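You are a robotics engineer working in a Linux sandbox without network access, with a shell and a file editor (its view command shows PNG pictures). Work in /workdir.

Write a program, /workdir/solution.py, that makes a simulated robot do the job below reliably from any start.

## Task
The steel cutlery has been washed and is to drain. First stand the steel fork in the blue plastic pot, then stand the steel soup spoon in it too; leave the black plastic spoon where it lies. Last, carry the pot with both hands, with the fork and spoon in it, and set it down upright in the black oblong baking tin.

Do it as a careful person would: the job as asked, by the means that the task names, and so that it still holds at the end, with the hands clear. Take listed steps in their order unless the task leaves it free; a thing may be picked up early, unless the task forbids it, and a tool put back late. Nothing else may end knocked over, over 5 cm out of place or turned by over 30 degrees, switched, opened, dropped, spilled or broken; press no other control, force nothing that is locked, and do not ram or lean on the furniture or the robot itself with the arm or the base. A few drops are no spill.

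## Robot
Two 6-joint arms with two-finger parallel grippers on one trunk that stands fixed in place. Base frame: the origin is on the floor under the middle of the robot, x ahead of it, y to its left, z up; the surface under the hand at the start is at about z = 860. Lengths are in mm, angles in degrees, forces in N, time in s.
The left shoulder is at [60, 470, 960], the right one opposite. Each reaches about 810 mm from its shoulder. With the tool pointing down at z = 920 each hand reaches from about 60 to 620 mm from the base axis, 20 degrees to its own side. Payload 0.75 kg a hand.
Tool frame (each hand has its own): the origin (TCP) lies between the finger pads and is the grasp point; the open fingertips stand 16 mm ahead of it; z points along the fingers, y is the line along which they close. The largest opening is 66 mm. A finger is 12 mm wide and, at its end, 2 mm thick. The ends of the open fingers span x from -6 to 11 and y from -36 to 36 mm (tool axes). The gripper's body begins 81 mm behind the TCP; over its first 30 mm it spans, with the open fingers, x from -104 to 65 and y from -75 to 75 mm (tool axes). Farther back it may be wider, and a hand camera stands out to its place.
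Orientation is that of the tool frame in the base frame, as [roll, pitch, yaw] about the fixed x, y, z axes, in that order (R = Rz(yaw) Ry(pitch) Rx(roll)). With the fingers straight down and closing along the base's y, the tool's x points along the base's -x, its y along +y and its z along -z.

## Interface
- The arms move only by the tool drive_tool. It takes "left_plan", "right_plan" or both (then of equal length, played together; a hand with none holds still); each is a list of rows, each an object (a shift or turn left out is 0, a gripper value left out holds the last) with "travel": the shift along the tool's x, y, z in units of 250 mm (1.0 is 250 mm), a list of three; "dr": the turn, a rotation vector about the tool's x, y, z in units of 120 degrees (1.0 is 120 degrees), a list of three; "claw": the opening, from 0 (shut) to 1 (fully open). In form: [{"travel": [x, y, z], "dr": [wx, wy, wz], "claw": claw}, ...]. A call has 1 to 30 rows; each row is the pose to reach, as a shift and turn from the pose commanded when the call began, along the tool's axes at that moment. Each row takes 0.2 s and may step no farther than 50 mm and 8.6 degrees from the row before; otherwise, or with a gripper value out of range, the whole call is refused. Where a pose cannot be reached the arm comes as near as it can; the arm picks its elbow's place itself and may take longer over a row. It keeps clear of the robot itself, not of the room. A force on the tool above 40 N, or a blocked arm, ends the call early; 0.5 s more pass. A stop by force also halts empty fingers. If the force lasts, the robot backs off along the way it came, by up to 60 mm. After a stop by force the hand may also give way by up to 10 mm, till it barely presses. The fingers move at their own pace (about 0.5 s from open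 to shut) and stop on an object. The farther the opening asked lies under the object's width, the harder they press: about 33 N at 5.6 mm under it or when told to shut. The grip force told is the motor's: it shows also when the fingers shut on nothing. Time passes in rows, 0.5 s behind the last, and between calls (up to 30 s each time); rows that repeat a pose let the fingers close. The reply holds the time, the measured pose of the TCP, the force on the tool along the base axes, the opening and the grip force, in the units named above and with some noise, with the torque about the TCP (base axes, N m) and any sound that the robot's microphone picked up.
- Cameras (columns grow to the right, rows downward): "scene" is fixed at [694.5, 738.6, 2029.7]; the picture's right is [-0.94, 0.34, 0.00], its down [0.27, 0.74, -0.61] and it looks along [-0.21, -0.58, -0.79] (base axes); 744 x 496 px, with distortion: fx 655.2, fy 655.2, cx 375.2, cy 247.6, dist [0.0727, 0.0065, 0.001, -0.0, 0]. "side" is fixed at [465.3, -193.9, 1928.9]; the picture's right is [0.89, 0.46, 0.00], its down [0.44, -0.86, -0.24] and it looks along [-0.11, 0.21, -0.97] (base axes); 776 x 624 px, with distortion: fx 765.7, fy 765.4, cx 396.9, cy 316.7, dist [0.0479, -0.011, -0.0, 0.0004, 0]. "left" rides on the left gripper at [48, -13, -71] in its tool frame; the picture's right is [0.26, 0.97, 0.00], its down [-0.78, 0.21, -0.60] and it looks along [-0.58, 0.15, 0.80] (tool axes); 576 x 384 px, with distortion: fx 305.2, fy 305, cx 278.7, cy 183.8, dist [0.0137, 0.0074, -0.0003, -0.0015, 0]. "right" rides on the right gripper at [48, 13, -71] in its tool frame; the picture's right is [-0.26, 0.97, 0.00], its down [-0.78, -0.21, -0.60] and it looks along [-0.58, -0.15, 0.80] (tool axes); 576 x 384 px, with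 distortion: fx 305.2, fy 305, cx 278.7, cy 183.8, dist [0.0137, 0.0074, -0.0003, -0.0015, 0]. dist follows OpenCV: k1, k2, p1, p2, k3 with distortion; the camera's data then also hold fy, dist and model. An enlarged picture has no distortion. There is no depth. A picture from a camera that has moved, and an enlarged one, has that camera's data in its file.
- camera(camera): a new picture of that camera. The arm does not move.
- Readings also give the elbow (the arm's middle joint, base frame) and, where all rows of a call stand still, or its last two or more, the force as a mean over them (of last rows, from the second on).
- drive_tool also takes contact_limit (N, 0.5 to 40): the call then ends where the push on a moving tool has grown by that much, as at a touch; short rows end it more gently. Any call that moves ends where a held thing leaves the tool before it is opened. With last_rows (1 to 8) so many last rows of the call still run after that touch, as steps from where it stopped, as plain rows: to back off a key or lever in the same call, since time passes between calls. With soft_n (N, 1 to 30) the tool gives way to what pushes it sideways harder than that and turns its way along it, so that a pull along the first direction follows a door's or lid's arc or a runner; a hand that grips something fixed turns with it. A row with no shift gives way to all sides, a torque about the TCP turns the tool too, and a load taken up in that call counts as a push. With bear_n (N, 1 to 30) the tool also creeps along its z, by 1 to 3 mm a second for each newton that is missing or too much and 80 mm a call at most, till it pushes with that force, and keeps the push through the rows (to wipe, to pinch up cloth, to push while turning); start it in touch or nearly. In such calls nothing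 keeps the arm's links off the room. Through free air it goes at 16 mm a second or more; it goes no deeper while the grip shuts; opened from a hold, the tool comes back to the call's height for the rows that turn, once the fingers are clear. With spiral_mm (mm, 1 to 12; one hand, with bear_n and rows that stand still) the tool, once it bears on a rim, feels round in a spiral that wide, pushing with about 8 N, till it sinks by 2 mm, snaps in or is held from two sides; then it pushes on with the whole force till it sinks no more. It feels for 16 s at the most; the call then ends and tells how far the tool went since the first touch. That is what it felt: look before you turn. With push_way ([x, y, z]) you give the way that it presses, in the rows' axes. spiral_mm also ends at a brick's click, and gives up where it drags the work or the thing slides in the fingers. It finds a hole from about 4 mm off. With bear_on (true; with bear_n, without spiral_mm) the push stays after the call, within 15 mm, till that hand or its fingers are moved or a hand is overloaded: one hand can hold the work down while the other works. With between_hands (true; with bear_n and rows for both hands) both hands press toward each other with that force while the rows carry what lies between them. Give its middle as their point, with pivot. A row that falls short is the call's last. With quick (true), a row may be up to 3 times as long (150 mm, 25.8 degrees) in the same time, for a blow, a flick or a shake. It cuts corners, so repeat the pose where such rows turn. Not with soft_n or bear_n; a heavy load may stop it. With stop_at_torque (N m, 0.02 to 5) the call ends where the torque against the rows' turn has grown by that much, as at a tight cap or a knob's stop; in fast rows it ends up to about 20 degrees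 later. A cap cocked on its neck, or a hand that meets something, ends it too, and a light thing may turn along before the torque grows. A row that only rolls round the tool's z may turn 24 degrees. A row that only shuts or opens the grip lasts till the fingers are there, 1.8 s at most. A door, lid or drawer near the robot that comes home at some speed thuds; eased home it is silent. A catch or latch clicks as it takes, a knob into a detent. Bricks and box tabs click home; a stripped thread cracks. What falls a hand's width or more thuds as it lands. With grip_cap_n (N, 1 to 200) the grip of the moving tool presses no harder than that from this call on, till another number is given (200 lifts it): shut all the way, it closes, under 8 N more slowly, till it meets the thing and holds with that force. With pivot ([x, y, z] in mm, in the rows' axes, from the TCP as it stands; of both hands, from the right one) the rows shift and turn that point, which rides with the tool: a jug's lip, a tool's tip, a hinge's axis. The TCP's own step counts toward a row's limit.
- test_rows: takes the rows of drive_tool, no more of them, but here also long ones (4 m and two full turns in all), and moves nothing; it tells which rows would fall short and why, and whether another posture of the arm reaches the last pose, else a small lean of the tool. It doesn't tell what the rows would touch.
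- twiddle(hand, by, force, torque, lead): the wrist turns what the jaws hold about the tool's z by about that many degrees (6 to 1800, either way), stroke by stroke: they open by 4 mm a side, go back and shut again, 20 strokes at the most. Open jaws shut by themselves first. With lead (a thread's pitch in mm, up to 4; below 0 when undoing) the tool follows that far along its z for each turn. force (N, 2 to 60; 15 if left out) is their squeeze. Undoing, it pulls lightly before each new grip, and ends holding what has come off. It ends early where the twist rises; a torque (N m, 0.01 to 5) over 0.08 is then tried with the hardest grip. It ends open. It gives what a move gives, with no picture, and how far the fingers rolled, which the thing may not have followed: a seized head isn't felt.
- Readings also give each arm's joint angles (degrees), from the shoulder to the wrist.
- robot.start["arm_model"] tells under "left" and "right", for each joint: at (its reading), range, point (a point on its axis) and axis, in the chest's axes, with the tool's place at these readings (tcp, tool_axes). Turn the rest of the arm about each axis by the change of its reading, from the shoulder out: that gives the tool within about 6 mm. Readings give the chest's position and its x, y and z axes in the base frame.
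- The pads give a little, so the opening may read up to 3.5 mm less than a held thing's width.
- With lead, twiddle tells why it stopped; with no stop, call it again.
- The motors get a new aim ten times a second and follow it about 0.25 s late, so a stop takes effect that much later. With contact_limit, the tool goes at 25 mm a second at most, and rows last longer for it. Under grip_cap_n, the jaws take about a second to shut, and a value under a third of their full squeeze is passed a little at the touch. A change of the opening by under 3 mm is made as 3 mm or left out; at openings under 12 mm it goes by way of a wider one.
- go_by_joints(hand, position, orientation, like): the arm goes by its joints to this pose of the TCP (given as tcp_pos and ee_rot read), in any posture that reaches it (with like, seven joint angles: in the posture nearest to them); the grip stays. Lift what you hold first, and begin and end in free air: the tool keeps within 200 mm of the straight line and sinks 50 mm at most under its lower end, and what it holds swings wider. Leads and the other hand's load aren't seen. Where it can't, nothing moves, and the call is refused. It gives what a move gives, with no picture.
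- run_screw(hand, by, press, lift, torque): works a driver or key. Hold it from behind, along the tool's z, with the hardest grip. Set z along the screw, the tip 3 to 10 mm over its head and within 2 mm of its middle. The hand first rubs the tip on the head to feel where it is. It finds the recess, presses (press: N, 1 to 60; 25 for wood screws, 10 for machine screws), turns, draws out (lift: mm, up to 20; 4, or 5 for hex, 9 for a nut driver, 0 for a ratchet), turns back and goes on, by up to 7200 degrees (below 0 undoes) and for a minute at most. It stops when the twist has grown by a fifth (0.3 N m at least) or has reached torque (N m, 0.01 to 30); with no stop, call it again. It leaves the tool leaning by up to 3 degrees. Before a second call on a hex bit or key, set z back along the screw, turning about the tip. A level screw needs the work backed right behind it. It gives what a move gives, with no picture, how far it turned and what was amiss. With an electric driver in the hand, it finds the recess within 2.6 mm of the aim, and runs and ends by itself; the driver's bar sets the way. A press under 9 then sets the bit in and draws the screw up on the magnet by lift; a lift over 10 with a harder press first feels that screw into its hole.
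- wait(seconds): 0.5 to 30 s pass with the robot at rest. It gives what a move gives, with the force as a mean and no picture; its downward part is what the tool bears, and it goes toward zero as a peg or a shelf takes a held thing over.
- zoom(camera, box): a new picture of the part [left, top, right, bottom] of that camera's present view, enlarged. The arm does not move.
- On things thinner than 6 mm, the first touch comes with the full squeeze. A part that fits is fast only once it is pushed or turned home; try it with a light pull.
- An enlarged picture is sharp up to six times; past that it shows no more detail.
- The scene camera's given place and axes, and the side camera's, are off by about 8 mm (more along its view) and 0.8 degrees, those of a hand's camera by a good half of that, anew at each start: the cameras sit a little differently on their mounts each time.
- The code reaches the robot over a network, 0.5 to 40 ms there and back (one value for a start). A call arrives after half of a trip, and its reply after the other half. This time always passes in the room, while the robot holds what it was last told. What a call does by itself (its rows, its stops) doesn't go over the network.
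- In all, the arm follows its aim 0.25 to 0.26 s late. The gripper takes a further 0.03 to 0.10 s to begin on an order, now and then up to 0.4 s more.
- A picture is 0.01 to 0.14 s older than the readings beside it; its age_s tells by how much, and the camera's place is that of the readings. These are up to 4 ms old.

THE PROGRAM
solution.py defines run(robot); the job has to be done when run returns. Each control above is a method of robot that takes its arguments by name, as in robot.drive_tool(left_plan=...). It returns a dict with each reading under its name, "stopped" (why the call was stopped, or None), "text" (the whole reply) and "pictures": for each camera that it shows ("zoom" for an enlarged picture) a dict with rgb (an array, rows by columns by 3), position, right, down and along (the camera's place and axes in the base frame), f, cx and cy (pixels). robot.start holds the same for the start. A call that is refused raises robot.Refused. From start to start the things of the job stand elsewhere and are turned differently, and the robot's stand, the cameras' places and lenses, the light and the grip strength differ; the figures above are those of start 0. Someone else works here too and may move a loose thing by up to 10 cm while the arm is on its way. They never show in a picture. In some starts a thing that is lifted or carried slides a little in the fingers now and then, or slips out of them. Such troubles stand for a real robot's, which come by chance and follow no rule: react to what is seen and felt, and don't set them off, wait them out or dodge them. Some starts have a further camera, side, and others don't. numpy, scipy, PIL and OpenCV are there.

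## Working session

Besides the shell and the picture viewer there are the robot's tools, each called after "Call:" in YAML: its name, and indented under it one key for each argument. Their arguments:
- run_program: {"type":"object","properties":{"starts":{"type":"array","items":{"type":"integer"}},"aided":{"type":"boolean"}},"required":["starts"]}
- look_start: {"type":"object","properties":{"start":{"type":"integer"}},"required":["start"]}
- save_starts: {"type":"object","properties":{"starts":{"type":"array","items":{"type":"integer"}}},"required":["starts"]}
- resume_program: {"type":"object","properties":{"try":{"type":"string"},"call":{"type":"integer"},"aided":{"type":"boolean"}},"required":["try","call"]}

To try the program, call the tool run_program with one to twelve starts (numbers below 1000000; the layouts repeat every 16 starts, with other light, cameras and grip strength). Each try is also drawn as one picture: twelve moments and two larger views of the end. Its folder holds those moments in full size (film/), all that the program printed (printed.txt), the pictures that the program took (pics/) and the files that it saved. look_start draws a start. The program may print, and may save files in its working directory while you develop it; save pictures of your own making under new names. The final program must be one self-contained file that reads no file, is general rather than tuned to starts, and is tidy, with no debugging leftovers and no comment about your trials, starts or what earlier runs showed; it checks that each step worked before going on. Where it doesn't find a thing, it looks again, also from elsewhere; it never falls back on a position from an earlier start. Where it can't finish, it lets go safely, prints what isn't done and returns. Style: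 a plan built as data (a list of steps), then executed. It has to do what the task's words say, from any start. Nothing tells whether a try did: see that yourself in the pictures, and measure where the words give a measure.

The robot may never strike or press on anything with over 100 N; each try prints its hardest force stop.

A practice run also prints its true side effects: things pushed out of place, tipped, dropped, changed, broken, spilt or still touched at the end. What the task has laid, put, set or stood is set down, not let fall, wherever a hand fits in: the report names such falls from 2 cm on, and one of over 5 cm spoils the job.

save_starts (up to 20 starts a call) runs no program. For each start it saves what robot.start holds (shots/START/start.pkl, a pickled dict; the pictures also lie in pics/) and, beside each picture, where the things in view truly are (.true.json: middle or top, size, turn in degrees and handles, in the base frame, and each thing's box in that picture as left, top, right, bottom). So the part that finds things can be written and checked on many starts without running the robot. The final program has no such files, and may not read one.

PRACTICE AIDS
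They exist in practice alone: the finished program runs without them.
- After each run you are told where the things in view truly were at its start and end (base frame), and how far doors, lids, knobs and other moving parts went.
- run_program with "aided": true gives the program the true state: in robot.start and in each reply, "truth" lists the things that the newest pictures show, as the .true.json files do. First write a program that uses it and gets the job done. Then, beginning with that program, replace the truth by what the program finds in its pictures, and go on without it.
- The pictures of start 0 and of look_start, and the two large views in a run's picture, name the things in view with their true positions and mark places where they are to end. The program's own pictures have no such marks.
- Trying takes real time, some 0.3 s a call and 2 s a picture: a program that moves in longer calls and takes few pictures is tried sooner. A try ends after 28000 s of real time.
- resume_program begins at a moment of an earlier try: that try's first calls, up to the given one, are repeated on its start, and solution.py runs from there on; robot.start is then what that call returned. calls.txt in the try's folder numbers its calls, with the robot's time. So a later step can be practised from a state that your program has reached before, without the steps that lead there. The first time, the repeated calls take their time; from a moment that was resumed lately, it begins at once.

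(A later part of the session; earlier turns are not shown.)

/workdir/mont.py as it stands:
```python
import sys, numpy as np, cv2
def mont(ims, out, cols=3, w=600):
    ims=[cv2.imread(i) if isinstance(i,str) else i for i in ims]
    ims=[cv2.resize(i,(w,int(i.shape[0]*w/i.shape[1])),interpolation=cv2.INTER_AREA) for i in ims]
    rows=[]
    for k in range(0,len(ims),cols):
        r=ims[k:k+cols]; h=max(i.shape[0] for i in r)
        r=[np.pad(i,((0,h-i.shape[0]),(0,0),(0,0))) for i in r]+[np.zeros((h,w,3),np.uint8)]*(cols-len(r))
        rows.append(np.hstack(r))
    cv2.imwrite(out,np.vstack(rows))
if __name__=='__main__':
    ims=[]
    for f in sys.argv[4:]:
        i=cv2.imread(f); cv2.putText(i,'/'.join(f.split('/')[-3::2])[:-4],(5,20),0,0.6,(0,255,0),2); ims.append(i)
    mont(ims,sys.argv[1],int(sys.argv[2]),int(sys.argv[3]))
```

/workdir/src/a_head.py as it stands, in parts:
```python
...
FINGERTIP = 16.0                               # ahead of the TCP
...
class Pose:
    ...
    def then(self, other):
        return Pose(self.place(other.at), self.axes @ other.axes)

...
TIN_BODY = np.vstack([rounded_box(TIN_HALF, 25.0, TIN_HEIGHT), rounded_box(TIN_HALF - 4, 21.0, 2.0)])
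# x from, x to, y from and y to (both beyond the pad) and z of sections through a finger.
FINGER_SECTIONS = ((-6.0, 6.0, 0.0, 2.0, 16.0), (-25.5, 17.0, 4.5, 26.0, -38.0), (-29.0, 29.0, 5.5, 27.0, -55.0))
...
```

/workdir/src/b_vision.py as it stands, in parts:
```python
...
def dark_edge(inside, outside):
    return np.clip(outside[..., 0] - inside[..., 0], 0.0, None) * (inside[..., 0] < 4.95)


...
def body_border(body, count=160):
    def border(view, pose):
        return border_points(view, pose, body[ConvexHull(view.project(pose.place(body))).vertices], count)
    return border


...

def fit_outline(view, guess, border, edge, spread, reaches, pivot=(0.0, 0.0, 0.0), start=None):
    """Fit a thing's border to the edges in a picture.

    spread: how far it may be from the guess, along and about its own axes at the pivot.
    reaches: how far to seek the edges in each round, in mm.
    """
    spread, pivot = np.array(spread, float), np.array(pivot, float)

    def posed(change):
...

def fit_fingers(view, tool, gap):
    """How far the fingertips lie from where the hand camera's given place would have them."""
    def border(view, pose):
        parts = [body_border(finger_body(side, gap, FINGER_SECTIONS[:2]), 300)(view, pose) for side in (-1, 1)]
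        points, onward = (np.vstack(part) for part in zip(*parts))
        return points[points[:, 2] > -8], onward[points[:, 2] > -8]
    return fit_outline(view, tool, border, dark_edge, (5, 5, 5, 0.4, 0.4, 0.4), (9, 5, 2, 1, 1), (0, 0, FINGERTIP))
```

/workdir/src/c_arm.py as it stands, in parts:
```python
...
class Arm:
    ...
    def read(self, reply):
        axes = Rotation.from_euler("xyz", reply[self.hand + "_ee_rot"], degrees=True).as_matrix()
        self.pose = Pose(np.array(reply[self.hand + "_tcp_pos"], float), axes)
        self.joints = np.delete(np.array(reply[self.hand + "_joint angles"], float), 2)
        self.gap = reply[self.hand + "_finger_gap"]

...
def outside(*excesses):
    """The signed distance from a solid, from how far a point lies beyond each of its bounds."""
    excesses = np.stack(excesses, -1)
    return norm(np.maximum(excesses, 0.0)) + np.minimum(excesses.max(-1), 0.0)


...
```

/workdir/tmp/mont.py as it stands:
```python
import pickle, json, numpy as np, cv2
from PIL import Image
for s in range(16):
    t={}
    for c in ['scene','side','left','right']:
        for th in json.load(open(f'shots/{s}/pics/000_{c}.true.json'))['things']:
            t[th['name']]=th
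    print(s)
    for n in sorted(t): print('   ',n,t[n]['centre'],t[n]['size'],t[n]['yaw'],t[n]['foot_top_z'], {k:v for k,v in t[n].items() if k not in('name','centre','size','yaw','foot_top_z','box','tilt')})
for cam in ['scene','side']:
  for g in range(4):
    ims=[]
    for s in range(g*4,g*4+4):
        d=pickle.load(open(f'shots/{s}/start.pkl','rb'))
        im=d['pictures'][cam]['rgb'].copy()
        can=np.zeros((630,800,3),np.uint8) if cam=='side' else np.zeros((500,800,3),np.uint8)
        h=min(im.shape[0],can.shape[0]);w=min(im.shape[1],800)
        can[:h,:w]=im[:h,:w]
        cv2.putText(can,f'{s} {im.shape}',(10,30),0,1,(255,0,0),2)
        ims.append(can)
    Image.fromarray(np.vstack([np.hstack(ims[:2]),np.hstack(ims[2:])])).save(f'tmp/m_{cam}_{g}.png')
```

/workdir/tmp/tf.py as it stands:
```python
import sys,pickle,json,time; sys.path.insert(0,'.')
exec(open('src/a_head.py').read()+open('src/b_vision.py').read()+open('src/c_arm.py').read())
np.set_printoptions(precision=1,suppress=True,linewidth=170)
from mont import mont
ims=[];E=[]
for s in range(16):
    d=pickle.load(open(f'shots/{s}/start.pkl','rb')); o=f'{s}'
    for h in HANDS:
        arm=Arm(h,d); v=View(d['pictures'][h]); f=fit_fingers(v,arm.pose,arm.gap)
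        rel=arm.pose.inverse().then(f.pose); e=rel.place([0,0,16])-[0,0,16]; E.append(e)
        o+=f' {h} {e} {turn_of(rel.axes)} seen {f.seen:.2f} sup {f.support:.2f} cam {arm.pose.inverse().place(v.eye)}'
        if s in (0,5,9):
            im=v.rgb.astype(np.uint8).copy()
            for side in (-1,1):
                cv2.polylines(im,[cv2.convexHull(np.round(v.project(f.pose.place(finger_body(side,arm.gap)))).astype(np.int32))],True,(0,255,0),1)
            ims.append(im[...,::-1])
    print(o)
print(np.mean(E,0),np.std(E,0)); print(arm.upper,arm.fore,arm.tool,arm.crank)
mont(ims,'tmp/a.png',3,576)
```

View /workdir/tmp/a.png

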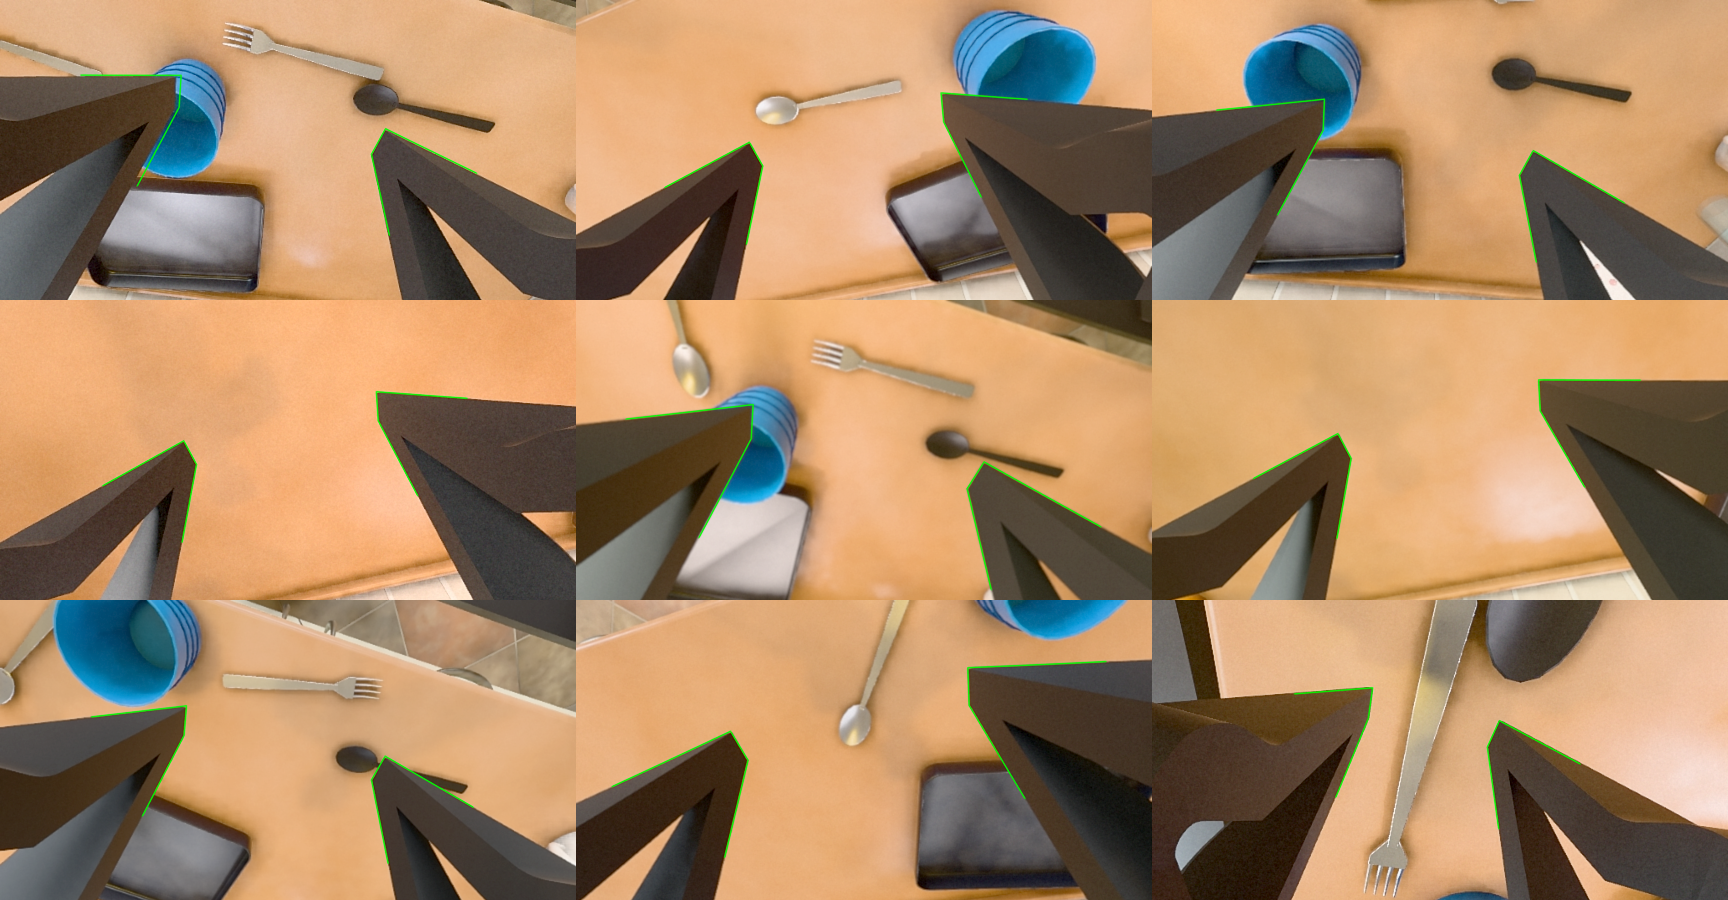

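```bash
cd /workdir && cat tmp/gr.py; python3 - <<'EOF'
import pickle,json,numpy as np
d=pickle.load(open('shots/0/start.pkl','rb'))
print(d['arm_model']['left']); print([k for k in d])
for s in range(16):
    t={}
    for c in ['scene','side','left','right']:
        for th in json.load(open(f'shots/{s}/pics/000_{c}.true.json'))['things']: t[th['name']]=th
    d=pickle.load(open(f'shots/{s}/start.pkl','rb'))
    print(s,' | '.join(f"{n[:4]} {t[n]['centre'][0]:.0f},{t[n]['centre'][1]:.0f},{t[n]['yaw']:.0f}" for n in ['cutlery pot','fork','soup spoon','salad spoon','pie tin']), np.round(d['pictures']['scene']['position']), np.round(d['pictures']['side']['position']), d['chest position'])
EOF
tail -30 runs/005_start0/printed.txt | cut -c1-200
```

```text
import sys; sys.path.insert(0,'.')
from devlib import *
import cv2, json
def truths(s):
    t={}
    for c in ['scene','side','left','right']:
        for th in json.load(open(f'shots/{s}/pics/000_{c}.true.json'))['things']: t[th['name']]=th
    return t
def rect(pic,c,yaw,z,W,H,s):
    u=np.array([np.cos(np.radians(yaw)),np.sin(np.radians(yaw)),0]); v=np.array([-u[1],u[0],0])
    X,Y=np.meshgrid((np.arange(int(W*s))-W*s/2)/s,-(np.arange(int(H*s))-H*s/2)/s)
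    P=np.array([c[0],c[1],z])+X[...,None]*u+Y[...,None]*v
    uv=project(pic,P.reshape(-1,3)).reshape(*X.shape,2).astype(np.float32)
    return cv2.remap(pic['rgb'],uv[...,0],uv[...,1],cv2.INTER_LINEAR)
if __name__=='__main__':
  rows=[]
  for s in range(16):
    d=pickle.load(open(f'shots/{s}/start.pkl','rb')); t=truths(s); r=[]
    for cam in ('scene','side'):
        for n in ('fork','soup spoon'):
            im=rect(d['pictures'][cam],t[n]['centre'],t[n]['yaw'],864,270,100,0.8)
            f=im.astype(np.float32)+8; g=np.log(f[...,1]/f[...,0])
            g8=np.clip(g*255+220,0,255).astype(np.uint8); bg=cv2.medianBlur(g8,51)
            e=np.clip((g8.astype(float)-bg)*4+60,0,255).astype(np.uint8)
            r+= [im,np.dstack([e]*3)]
    rows.append(np.hstack(r))
  cv2.imwrite('tmp/a.png',np.vstack(rows)[...,::-1])
{'at': [59.58, 10.28, 0.0, 56.68, 0.02, 113.55, 59.39], 'range': [[-175.0, 175.0], [-104.0, 70.0], [0.0, 0.0], [2.0, 178.0], [-175.0, 175.0], [-105.0, 126.0], [-175.0, 175.0]], 'point': [[60.0, 470.0, -48.0], [60.0, 470.0, 0.0], [60.0, 470.0, 0.0], [116.8, 373.3, 284.6], [210.0, 214.6, 362.8], [256.6, 135.2, 402.0], [256.1, 136.0, 297.2]], 'axis': [[0.0, 0.0, -1.0], [0.8623, 0.5063, 0.0], [0.0, 0.0, 0.0], [0.8623, 0.5063, 0.0], [-0.4659, 0.7935, -0.3914], [0.8624, 0.5062, -0.0003], [0.0048, -0.0076, 1.0]], 'slides': [False, False, False, False, False, False, False], 'tcp': [255.7, 136.8, 202.2], 'tool_axes': [[-1.0, 0.0027, 0.004], [0.0027, 1.0, 0.0076], [-0.004, 0.0076, -1.0]]}
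['stopped', 'text', 'time', 'left_tcp_pos', 'left_ee_rot', 'left_contact_force', 'left_wrist_torque', 'left_finger_gap', 'left_gripper_force', 'left_joint angles', 'left_elbow', 'right_tcp_pos', 'right_ee_rot', 'right_contact_force', 'right_wrist_torque', 'right_finger_gap', 'right_gripper_force', 'right_joint angles', 'right_elbow', 'chest position', 'chest axes', 'pictures', 'arm_model']
0 cutl 372,57,-92 | fork 294,180,-90 | soup 368,-143,-97 | sala 324,350,-90 | pie  631,47,99 [ 694.  739. 2030.] [ 465. -194. 1929.] [0.0, -0.2, 960.1]
1 cutl 374,100,-90 | fork 273,229,102 | soup 275,-124,-107 | sala 344,400,-90 | pie  620,81,101 [ 294.  879. 1914.] [ 309. -202. 1987.] [0.0, 0.2, 959.9]
2 cutl 376,50,-90 | fork 279,187,-89 | soup 276,-53,15 | sala 346,350,-90 | pie  610,13,0 [ 820.  351. 1731.] [ 461. -269. 1957.] [-0.3, -0.0, 960.0]
3 cutl 302,-37,-100 | fork 309,127,104 | soup 366,-187,-35 | sala 380,300,-90 | pie  646,-33,78 [ 886.  310. 1780.] [ 559.  276. 2288.] [0.1, 0.0, 959.8]
4 cutl 356,0,-90 | fork 304,112,-4 | soup 311,-199,-2 | sala 326,300,-90 | pie  554,-65,-95 [ 722.  357. 1744.] [  78.  -78. 1879.] [0.0, 0.2, 959.9]
5 cutl 265,132,-4 | fork 364,225,-12 | soup 309,-162,174 | sala 324,400,-90 | pie  571,24,-86 [ 579.  486. 1684.] [ 572. -158. 1928.] [0.1, -0.2, 960.0]
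6 cutl 387,50,-90 | fork 258,180,86 | soup 361,-145,75 | sala 357,350,-90 | pie  575,-36,88 [ 976.    8. 1716.] [ 361. -134. 2311.] [-0.1, -0.1, 959.9]
7 cutl 353,50,-90 | fork 281,168,-171 | soup 319,-172,-15 | sala 323,350,-90 | pie  596,170,-67 [ 856. -347. 1796.] [ 233.  155. 1937.] [-0.0, 0.1, 960.0]
8 cutl 388,50,-90 | fork 279,193,173 | soup 350,-149,88 | sala 358,350,-90 | pie  597,175,-88 [ 860.  229. 1738.] [ 427. -195. 1883.] [0.0, 0.0, 960.0]
9 cutl 387,103,108 | fork 294,180,-90 | soup 369,-168,-95 | sala 324,350,-90 | pie  594,80,-90 [ 460.  590. 1629.] [ 542. -126. 1951.] [-0.1, 0.1, 959.9]
10 cutl 386,129,-17 | fork 303,180,-90 | soup 427,-106,92 | sala 333,350,-90 | pie  605,119,-90 [ 430.  490. 1741.] [ 664. -241. 1910.] [-0.0, 0.0, 960.0]
11 cutl 275,99,23 | fork 288,234,-28 | soup 320,-155,169 | sala 352,400,-90 | pie  636,95,-88 [ 658.  800. 1946.] [ 713.   13. 1939.] [0.0, 0.2, 959.9]
12 cutl 381,177,-123 | fork 294,230,-90 | soup 271,-64,-112 | sala 324,400,-90 | pie  632,204,-82 [ 875.  748. 1935.] [ 725. -150. 1929.] [0.0, 0.0, 960.1]
13 cutl 353,50,-90 | fork 290,156,10 | soup 291,-184,-104 | sala 323,350,-90 | pie  603,39,86 [1090. -181. 1525.] [ 445. -136. 1919.] [-0.1, 0.1, 960.1]
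14 cutl 366,50,-90 | fork 263,169,-154 | soup 313,-117,67 | sala 336,350,-90 | pie  588,65,104 [ 891.  311. 1668.] [ 298. -213. 1961.] [0.2, 0.1, 960.0]
15 cutl 386,-48,-153 | fork 289,191,-169 | soup 244,46,77 | sala 347,350,-90 | pie  611,-80,-95 [ 900.  496. 1635.] [ 519.   36. 1988.] [-0.1, -0.1, 960.1]
up0 l p=[379.  101.8 943. ] dp=[  4.8   9.  -15.6] F=[0.0, 10.7, -9.8] gap=66.0 g=0.7 dq=[-1.1  1.3  0.7  0.5 -0.1 -0.5] tau=[-3.4  4.6  5.3 -0.7 -2.   0.1]
up0 r p=[386.2  12.2 945.3] dp=[  4.6  -9.4 -14.8] F=[-1.4, -13.2, -5.0] gap=66.0 g=0.0 dq=[-1.   0.8  1.   0.  -0.1 -0.1] tau=[-3.6  3.   4.9 -0.4 -1.4  0.1]
{'name': 'cutlery pot', 'centre': [392.0, 59.0, 919.0], 'size': [96.0, 91.0, 115.0], 'yaw': -90.0, 'tilt': 1, 'foot_top_z': [860.0, 977.0]}
up1 l p=[377.8  99.7 961.4] dp=[  3.6   6.9 -12.2] F=[1.9, 8.4, -8.6] gap=66.0 g=0.0 dq=[-0.9  1.1  0.6  0.2 -0.  -0.3] tau=[-3.2  4.   4.1 -0.6 -1.7  0.1]
up1 r p=[385.6  12.9 945.6] dp=[  4.   -8.7 -29.5] F=[1.6, -6.6, -11.4] gap=66.0 g=0.4 dq=[-1.   2.2  1.  -0.1  0.1  0.1] tau=[-2.8  6.7  5.8 -0.5 -1.4  0.2]
{'name': 'cutlery pot', 'centre': [393.0, 63.0, 927.0], 'size': [96.0, 91.0, 115.0], 'yaw': -90.0, 'tilt': 15, 'foot_top_z': [856.0, 998.0]}
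up2 l p=[377.6  98.9 976.4] dp=[  3.4   6.1 -12.2] F=[1.5, 9.0, -8.3] gap=66.0 g=0.8 dq=[-0.8  1.1  0.7  0.8 -0.1 -0.9] tau=[-3.3  3.8  4.2 -0.6 -1.5  0.1]
up2 r p=[385.   12.9 957.9] dp=[  3.4  -8.7 -32.2] F=[0.8, -6.5, -12.5] gap=66.0 g=0.5 dq=[-0.9  2.3  1.3  0.6  0.3 -0.7] tau=[-2.4  7.3  6.4 -0.6 -1.1  0.2]
{'name': 'cutlery pot', 'centre': [393.0, 63.0, 941.0], 'size': [96.0, 91.0, 115.0], 'yaw': -89.0, 'tilt': 19, 'foot_top_z': [868.0, 1014.0]}
up3 l p=[377.3  99.  993.8] dp=[ 3.1  6.2 -9.8] F=[0.9, 7.2, -6.2] gap=66.0 g=0.2 dq=[-0.8  0.6  0.8  0.5  0.  -0.7] tau=[-2.6  2.8  3.3 -0.5 -1.1  0.1]
up3 r p=[384.6  14.4 971.7] dp=[  3.   -7.2 -33.4] F=[1.9, -5.5, -12.1] gap=66.0 g=0.2 dq=[-0.8  2.4  1.3  0.8  0.1 -0.8] tau=[-2.6  7.1  6.  -0.6 -0.8  0.2]
{'name': 'cutlery pot', 'centre': [393.0, 65.0, 957.0], 'size': [96.0, 91.0, 115.0], 'yaw': -89.0, 'tilt': 22, 'foot_top_z': [882.0, 1032.0]}
up4 l p=[ 378.    99.5 1009.5] dp=[ 3.8  6.7 -9.1] F=[0.4, 8.2, -6.3] gap=66.0 g=0.0 dq=[-0.9  0.6  0.8  0.4 -0.  -0.7] tau=[-2.8  2.7  3.6 -0.7 -1.1  0.1]
up4 r p=[385.3  15.2 986.7] dp=[  3.7  -6.4 -33.4] F=[-0.8, -6.8, -13.2] gap=66.0 g=0.0 dq=[-0.8  2.4  1.1 -0.6  0.2  0.6] tau=[-2.2  7.6  7.1 -0.8 -0.6  0.2]
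{'name': 'cutlery pot', 'centre': [394.0, 66.0, 973.0], 'size': [96.0, 91.0, 115.0], 'yaw': -89.0, 'tilt': 23, 'foot_top_z': [897.0, 1049.0]}
fw0 l p=[ 421.3   98.5 1020. ] dp=[ 5.1 10.7  1.4] F=[-12.3, 15.1, -0.3] gap=66.0 g=0.2 dq=[-1.1 -0.9  0.9  0.1 -0.5 -0.4] tau=[-1.5 -1.   4.3 -0.9  0.3  0.1]
fw0 r p=[ 427.4    8.8 1020.8] dp=[ 3.8 -7.8  0.7] F=[-15.2, -21.7, -0.5] gap=66.0 g=0.4 dq=[-0.8 -0.6  0.7 -0.5  0.2  0.4] tau=[-1.  -1.3  5.5 -0.8  1.3  0.1]
{'name': 'cutlery pot', 'centre': [436.0, 57.0, 997.0], 'size': [96.0, 91.0, 115.0], 'yaw': -90.0, 'tilt': 4, 'foot_top_z': [936.0, 1058.0]}
fw1 l p=[ 463.    92.9 1019.3] dp=[ 4.8 10.1  0.7] F=[-13.6, 14.2, -0.2] gap=66.0 g=0.0 dq=[-1.1 -0.7  0.9  0.4 -0.4 -0.6] tau=[-1.2 -1.1  4.1 -0.9  0.8  0.2]
fw1 r p=[ 468.6    3.  1020.1] dp=[ 3.  -8.6  0. ] F=[-17.3, -19.9, -1.6] gap=66.0 g=0.3 dq=[-0.9 -0.6  0.9  0.   0.3 -0.1] tau=[-0.3 -0.6  5.5 -0.9  2.   0.1]
{'name': 'cutlery pot', 'centre': [478.0, 52.0, 996.0], 'size': [96.0, 91.0, 115.0], 'yaw': -90.0, 'tilt': 4, 'foot_top_z': [935.0, 1057.0]}
fw2 l p=[ 505.6   88.3 1021.4] dp=[ 5.4 10.5  2.8] F=[-14.2, 13.9, -1.1] gap=66.0 g=0.5 dq=[-1.2 -0.7  0.7  0.1 -0.1 -0.2] tau=[-1.4 -0.7  4.1 -1.   1.1  0.1]
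fw2 r p=[ 510.7   -1.5 1019.9] dp=[ 3.1 -8.1 -0.2] F=[-19.7, -19.5, -2.5] gap=66.0 g=0.1 dq=[-0.8 -0.5  0.8 -0.1  0.3  0.1] tau=[ 0.1 -0.1  5.7 -1.1  2.6  0.1]
{'name': 'cutlery pot', 'centre': [520.0, 48.0, 997.0], 'size': [96.0, 91.0, 115.0], 'yaw': -90.0, 'tilt': 6, 'foot_top_z': [934.0, 1060.0]}
fw3 l p=[ 547.9   83.5 1023.6] dp=[ 5.7 10.7  5. ] F=[-16.3, 13.8, -0.7] gap=66.0 g=0.4 dq=[-1.  -0.9  0.6  0.  -0.4 -0.1] tau=[-1.  -1.1  3.7 -0.9  1.7  0.1]
fw3 r p=[ 553.1   -5.8 1016.7] dp=[ 3.5 -7.4 -3.4] F=[-23.5, -20.8, -4.1] gap=66.0 g=0.1 dq=[-0.8 -0.   0.5 -0.1  0.4  0. ] tau=[ 0.4  0.9  6.2 -1.2  3.7  0.1]
{'name': 'cutlery pot', 'centre': [563.0, 44.0, 996.0], 'size': [96.0, 91.0, 115.0], 'yaw': -90.0, 'tilt': 11, 'foot_top_z': [929.0, 1063.0]}
fw4 l p=[ 591.9   79.1 1020.1] dp=[ 7.7 11.3  1.5] F=[-19.2, 14.8, -1.6] gap=66.0 g=0.1 dq=[-1.2 -0.3  0.2  0.  -0.1 -0.2] tau=[-1.  -0.6  3.9 -1.   2.4  0.1]
fw4 r p=[ 595.8  -10.7 1018.9] dp=[ 4.2 -7.3 -1.2] F=[-28.8, -21.3, -4.0] gap=66.0 g=0.2 dq=[-0.8  0.2 -0.3 -0.3  0.8  0.4] tau=[ 1.5  0.6  5.2 -0.8  4.8  0.1]
{'name': 'cutlery pot', 'centre': [607.0, 39.0, 995.0], 'size': [96.0, 91.0, 115.0], 'yaw': -91.0, 'tilt': 6, 'foot_top_z': [932.0, 1059.0]}
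```

```bash
cd /workdir && python3 - <<'EOF'
import re
a=open('src/a_head.py').read()
i=a.index('# x from, x to, y from and y to (both beyond')
a=a[:i]+'''# Sections through a finger, from its tip back: x from, x to, y from and y to (both beyond the pad), z.
FINGER_SECTIONS = ((-2.2, 8.4, 0.0, 0.2, 16.0), (-12.5, 14.4, 2.7, 13.6, -14.0), (-27.0, 23.0, 6.4, 32.0, -55.0))


def finger_body(side, gap):
    return np.array([(x, side * (0.518 * gap + y), z) for *spans, z in FINGER_SECTIONS
                     for x in spans[:2] for y in spans[2:]])
'''
open('src/a_head.py','w').write(a)
b=open('src/b_vision.py').read()
b=b.replace('''    return np.clip(outside[..., 0] - inside[..., 0], 0.0, None) * (inside[..., 0] < 4.95)''','''    return np.clip(outside.max(-1) - inside.max(-1), 0.0, None) * (inside.max(-1) < 4.95)''')
b=b.replace(", pivot=(0.0, 0.0, 0.0), start=None):",", pivot=(0.0, 0.0, 0.0)):")
i=b.index('def fit_fingers')
b=b[:i]+'''def fit_fingers(view, tool, gap):
    """Where the tool is by the look of its fingertips."""
    def border(view, pose):
        parts = [body_border(finger_body(side, gap)[:8], 240)(view, pose) for side in (-1, 1)]
        points, onward = (np.vstack(part) for part in zip(*parts))
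        return points[points[:, 2] > -10], onward[points[:, 2] > -10]

    fits = [fit_outline(view, tool.then(Pose(np.array([x, 0.0, z]))), border, dark_edge, (6, 4, 7, 0.3, 0.3, 0.4),
                        (8, 4, 2, 1, 1), (0, 0, FINGERTIP)) for x, z in ((0, 0), (5, 4), (-5, -4))]
    return max(fits, key=lambda fit: fit.support)
'''
open('src/b_vision.py','w').write(b)
EOF
python3 tmp/tf.py | cut -c1-190; python3 mont.py tmp/a.png 3 640 shots/6/pics/000_scene.png shots/7/pics/000_scene.png shots/14/pics/000_scene.png shots/13/pics/000_scene.png shots/1/pics/000_scene.png shots/15/pics/000_scene.png
```

```text
0 left [ 3.3 -0.7  5.6] [-0.1  0.1  0. ] seen 1.00 sup 1.00 cam [ 47.4 -12.9 -71.6] right [-0.1 -0.3  2.7] [-0.1  0.1  0.5] seen 1.00 sup 0.88 cam [ 47.8  12.9 -71.6]
1 left [-2.5 -0.3  1. ] [0.1 0.2 0.4] seen 1.00 sup 0.98 cam [ 47.4 -12.6 -71.9] right [-3.   0.  10.4] [-0.   0.1 -0.3] seen 1.00 sup 1.00 cam [ 48.   12.5 -71.2]
2 left [ 2.6  3.4 -9.9] [-0.5 -0.1  0.5] seen 1.00 sup 1.00 cam [ 49.  -12.8 -71.9] right [2.2 3.4 8.7] [ 0.1 -0.1 -0.8] seen 1.00 sup 1.00 cam [ 49.4  13.  -70.9]
3 left [-3.7  3.2  3.6] [-0.2 -0.3  0.5] seen 1.00 sup 0.91 cam [ 48.7 -12.5 -71.5] right [ 9.3  1.1 -5.9] [ 0.   0.1 -0.8] seen 1.00 sup 0.98 cam [ 48.   12.9 -71.4]
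4 left [ 5.2 -0.2 -2.3] [ 0.3 -0.   0.3] seen 1.00 sup 0.97 cam [ 47.6 -12.9 -71.8] right [0.2 1.5 5.3] [ 0.1 -0.2 -0.6] seen 1.00 sup 0.97 cam [ 47.8  12.7 -71.2]
5 left [2.  3.6 0.7] [ 0.1 -0.3  0.1] seen 1.00 sup 0.98 cam [ 48.7 -12.8 -71.7] right [ 3.8 -0.2 -3.1] [-0.2 -0.2  0.1] seen 1.00 sup 1.00 cam [ 47.9  13.  -71.5]
6 left [ 3.2 -4.8 -7.9] [0.2 0.2 0.7] seen 1.00 sup 0.99 cam [ 48.5 -12.9 -71.8] right [ 0.   0.7 -4.8] [ 0.2 -0.2 -0.9] seen 1.00 sup 0.97 cam [ 48.4  12.7 -71.5]
7 left [2.8 3.2 2.3] [0.1 0.  0. ] seen 1.00 sup 1.00 cam [ 48.7 -13.3 -71.7] right [ 6.1 -0.4 -6.3] [ 0.3 -0.4 -0.6] seen 1.00 sup 1.00 cam [ 48.2  12.6 -71.4]
8 left [-2.1 -2.4  3.3] [0.1 0.2 0.6] seen 1.00 sup 0.97 cam [ 48.3 -13.3 -71.5] right [-2.5 -2.2  1. ] [-0.  -0.5 -0.5] seen 1.00 sup 0.96 cam [ 48.5  12.5 -71.7]
9 left [ 0.3 -0.2  4.2] [0.  0.2 0.4] seen 1.00 sup 0.97 cam [ 47.8 -13.5 -72. ] right [ 5.7 -0.4 -3.4] [-0.1 -0.  -0.2] seen 1.00 sup 1.00 cam [ 48.1  12.8 -71.6]
10 left [-0.7  2.9  0.8] [0.1 0.  0.4] seen 1.00 sup 0.98 cam [ 48.2 -12.  -71.5] right [-5.5 -1.3  1.4] [-0.  -0.  -0.3] seen 1.00 sup 1.00 cam [ 47.8  12.7 -71.8]
11 left [-5.3 -3.7  8.5] [0.2 0.  0. ] seen 1.00 sup 0.98 cam [ 47.7 -13.4 -71.3] right [2.5 0.2 1. ] [-0.   0.1 -0.2] seen 1.00 sup 1.00 cam [ 48.2  12.5 -71.3]
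12 left [-5.3 -3.1 -0.1] [-0.1  0.   0.3] seen 1.00 sup 0.97 cam [ 47.5 -13.3 -72. ] right [-2.8 -0.4 -1.9] [ 0.2 -0.   0. ] seen 1.00 sup 1.00 cam [ 48.   12.4 -71.1]
13 left [-4.  -4.6  5.7] [ 0.1 -0.1  0.1] seen 1.00 sup 0.97 cam [ 47.7 -13.4 -71.8] right [-1.2 -1.   9.8] [-0.2 -0.1 -0. ] seen 1.00 sup 0.97 cam [ 48.   12.6 -71.3]
14 left [10.3  1.  -5.9] [ 0.  -0.4  0.3] seen 1.00 sup 0.97 cam [ 48.7 -12.3 -72. ] right [0.9 0.8 6.8] [-0.2 -0.1 -0.2] seen 1.00 sup 1.00 cam [ 48.2  13.  -71.7]
15 left [-1.6 -0.6 -1.1] [ 0.1 -0.2 -0.3] seen 1.00 sup 0.81 cam [ 48.2 -13.4 -71.4] right [-4.1  2.  -2.2] [-0.  -0.5 -0.5] seen 1.00 sup 0.89 cam [ 48.3  12.8 -71.2]
[0.5 0.  0.9] [4.  2.2 5.2]
305.8840793503316 299.96361446015425 199.71634885506998 11.223554126561048
```

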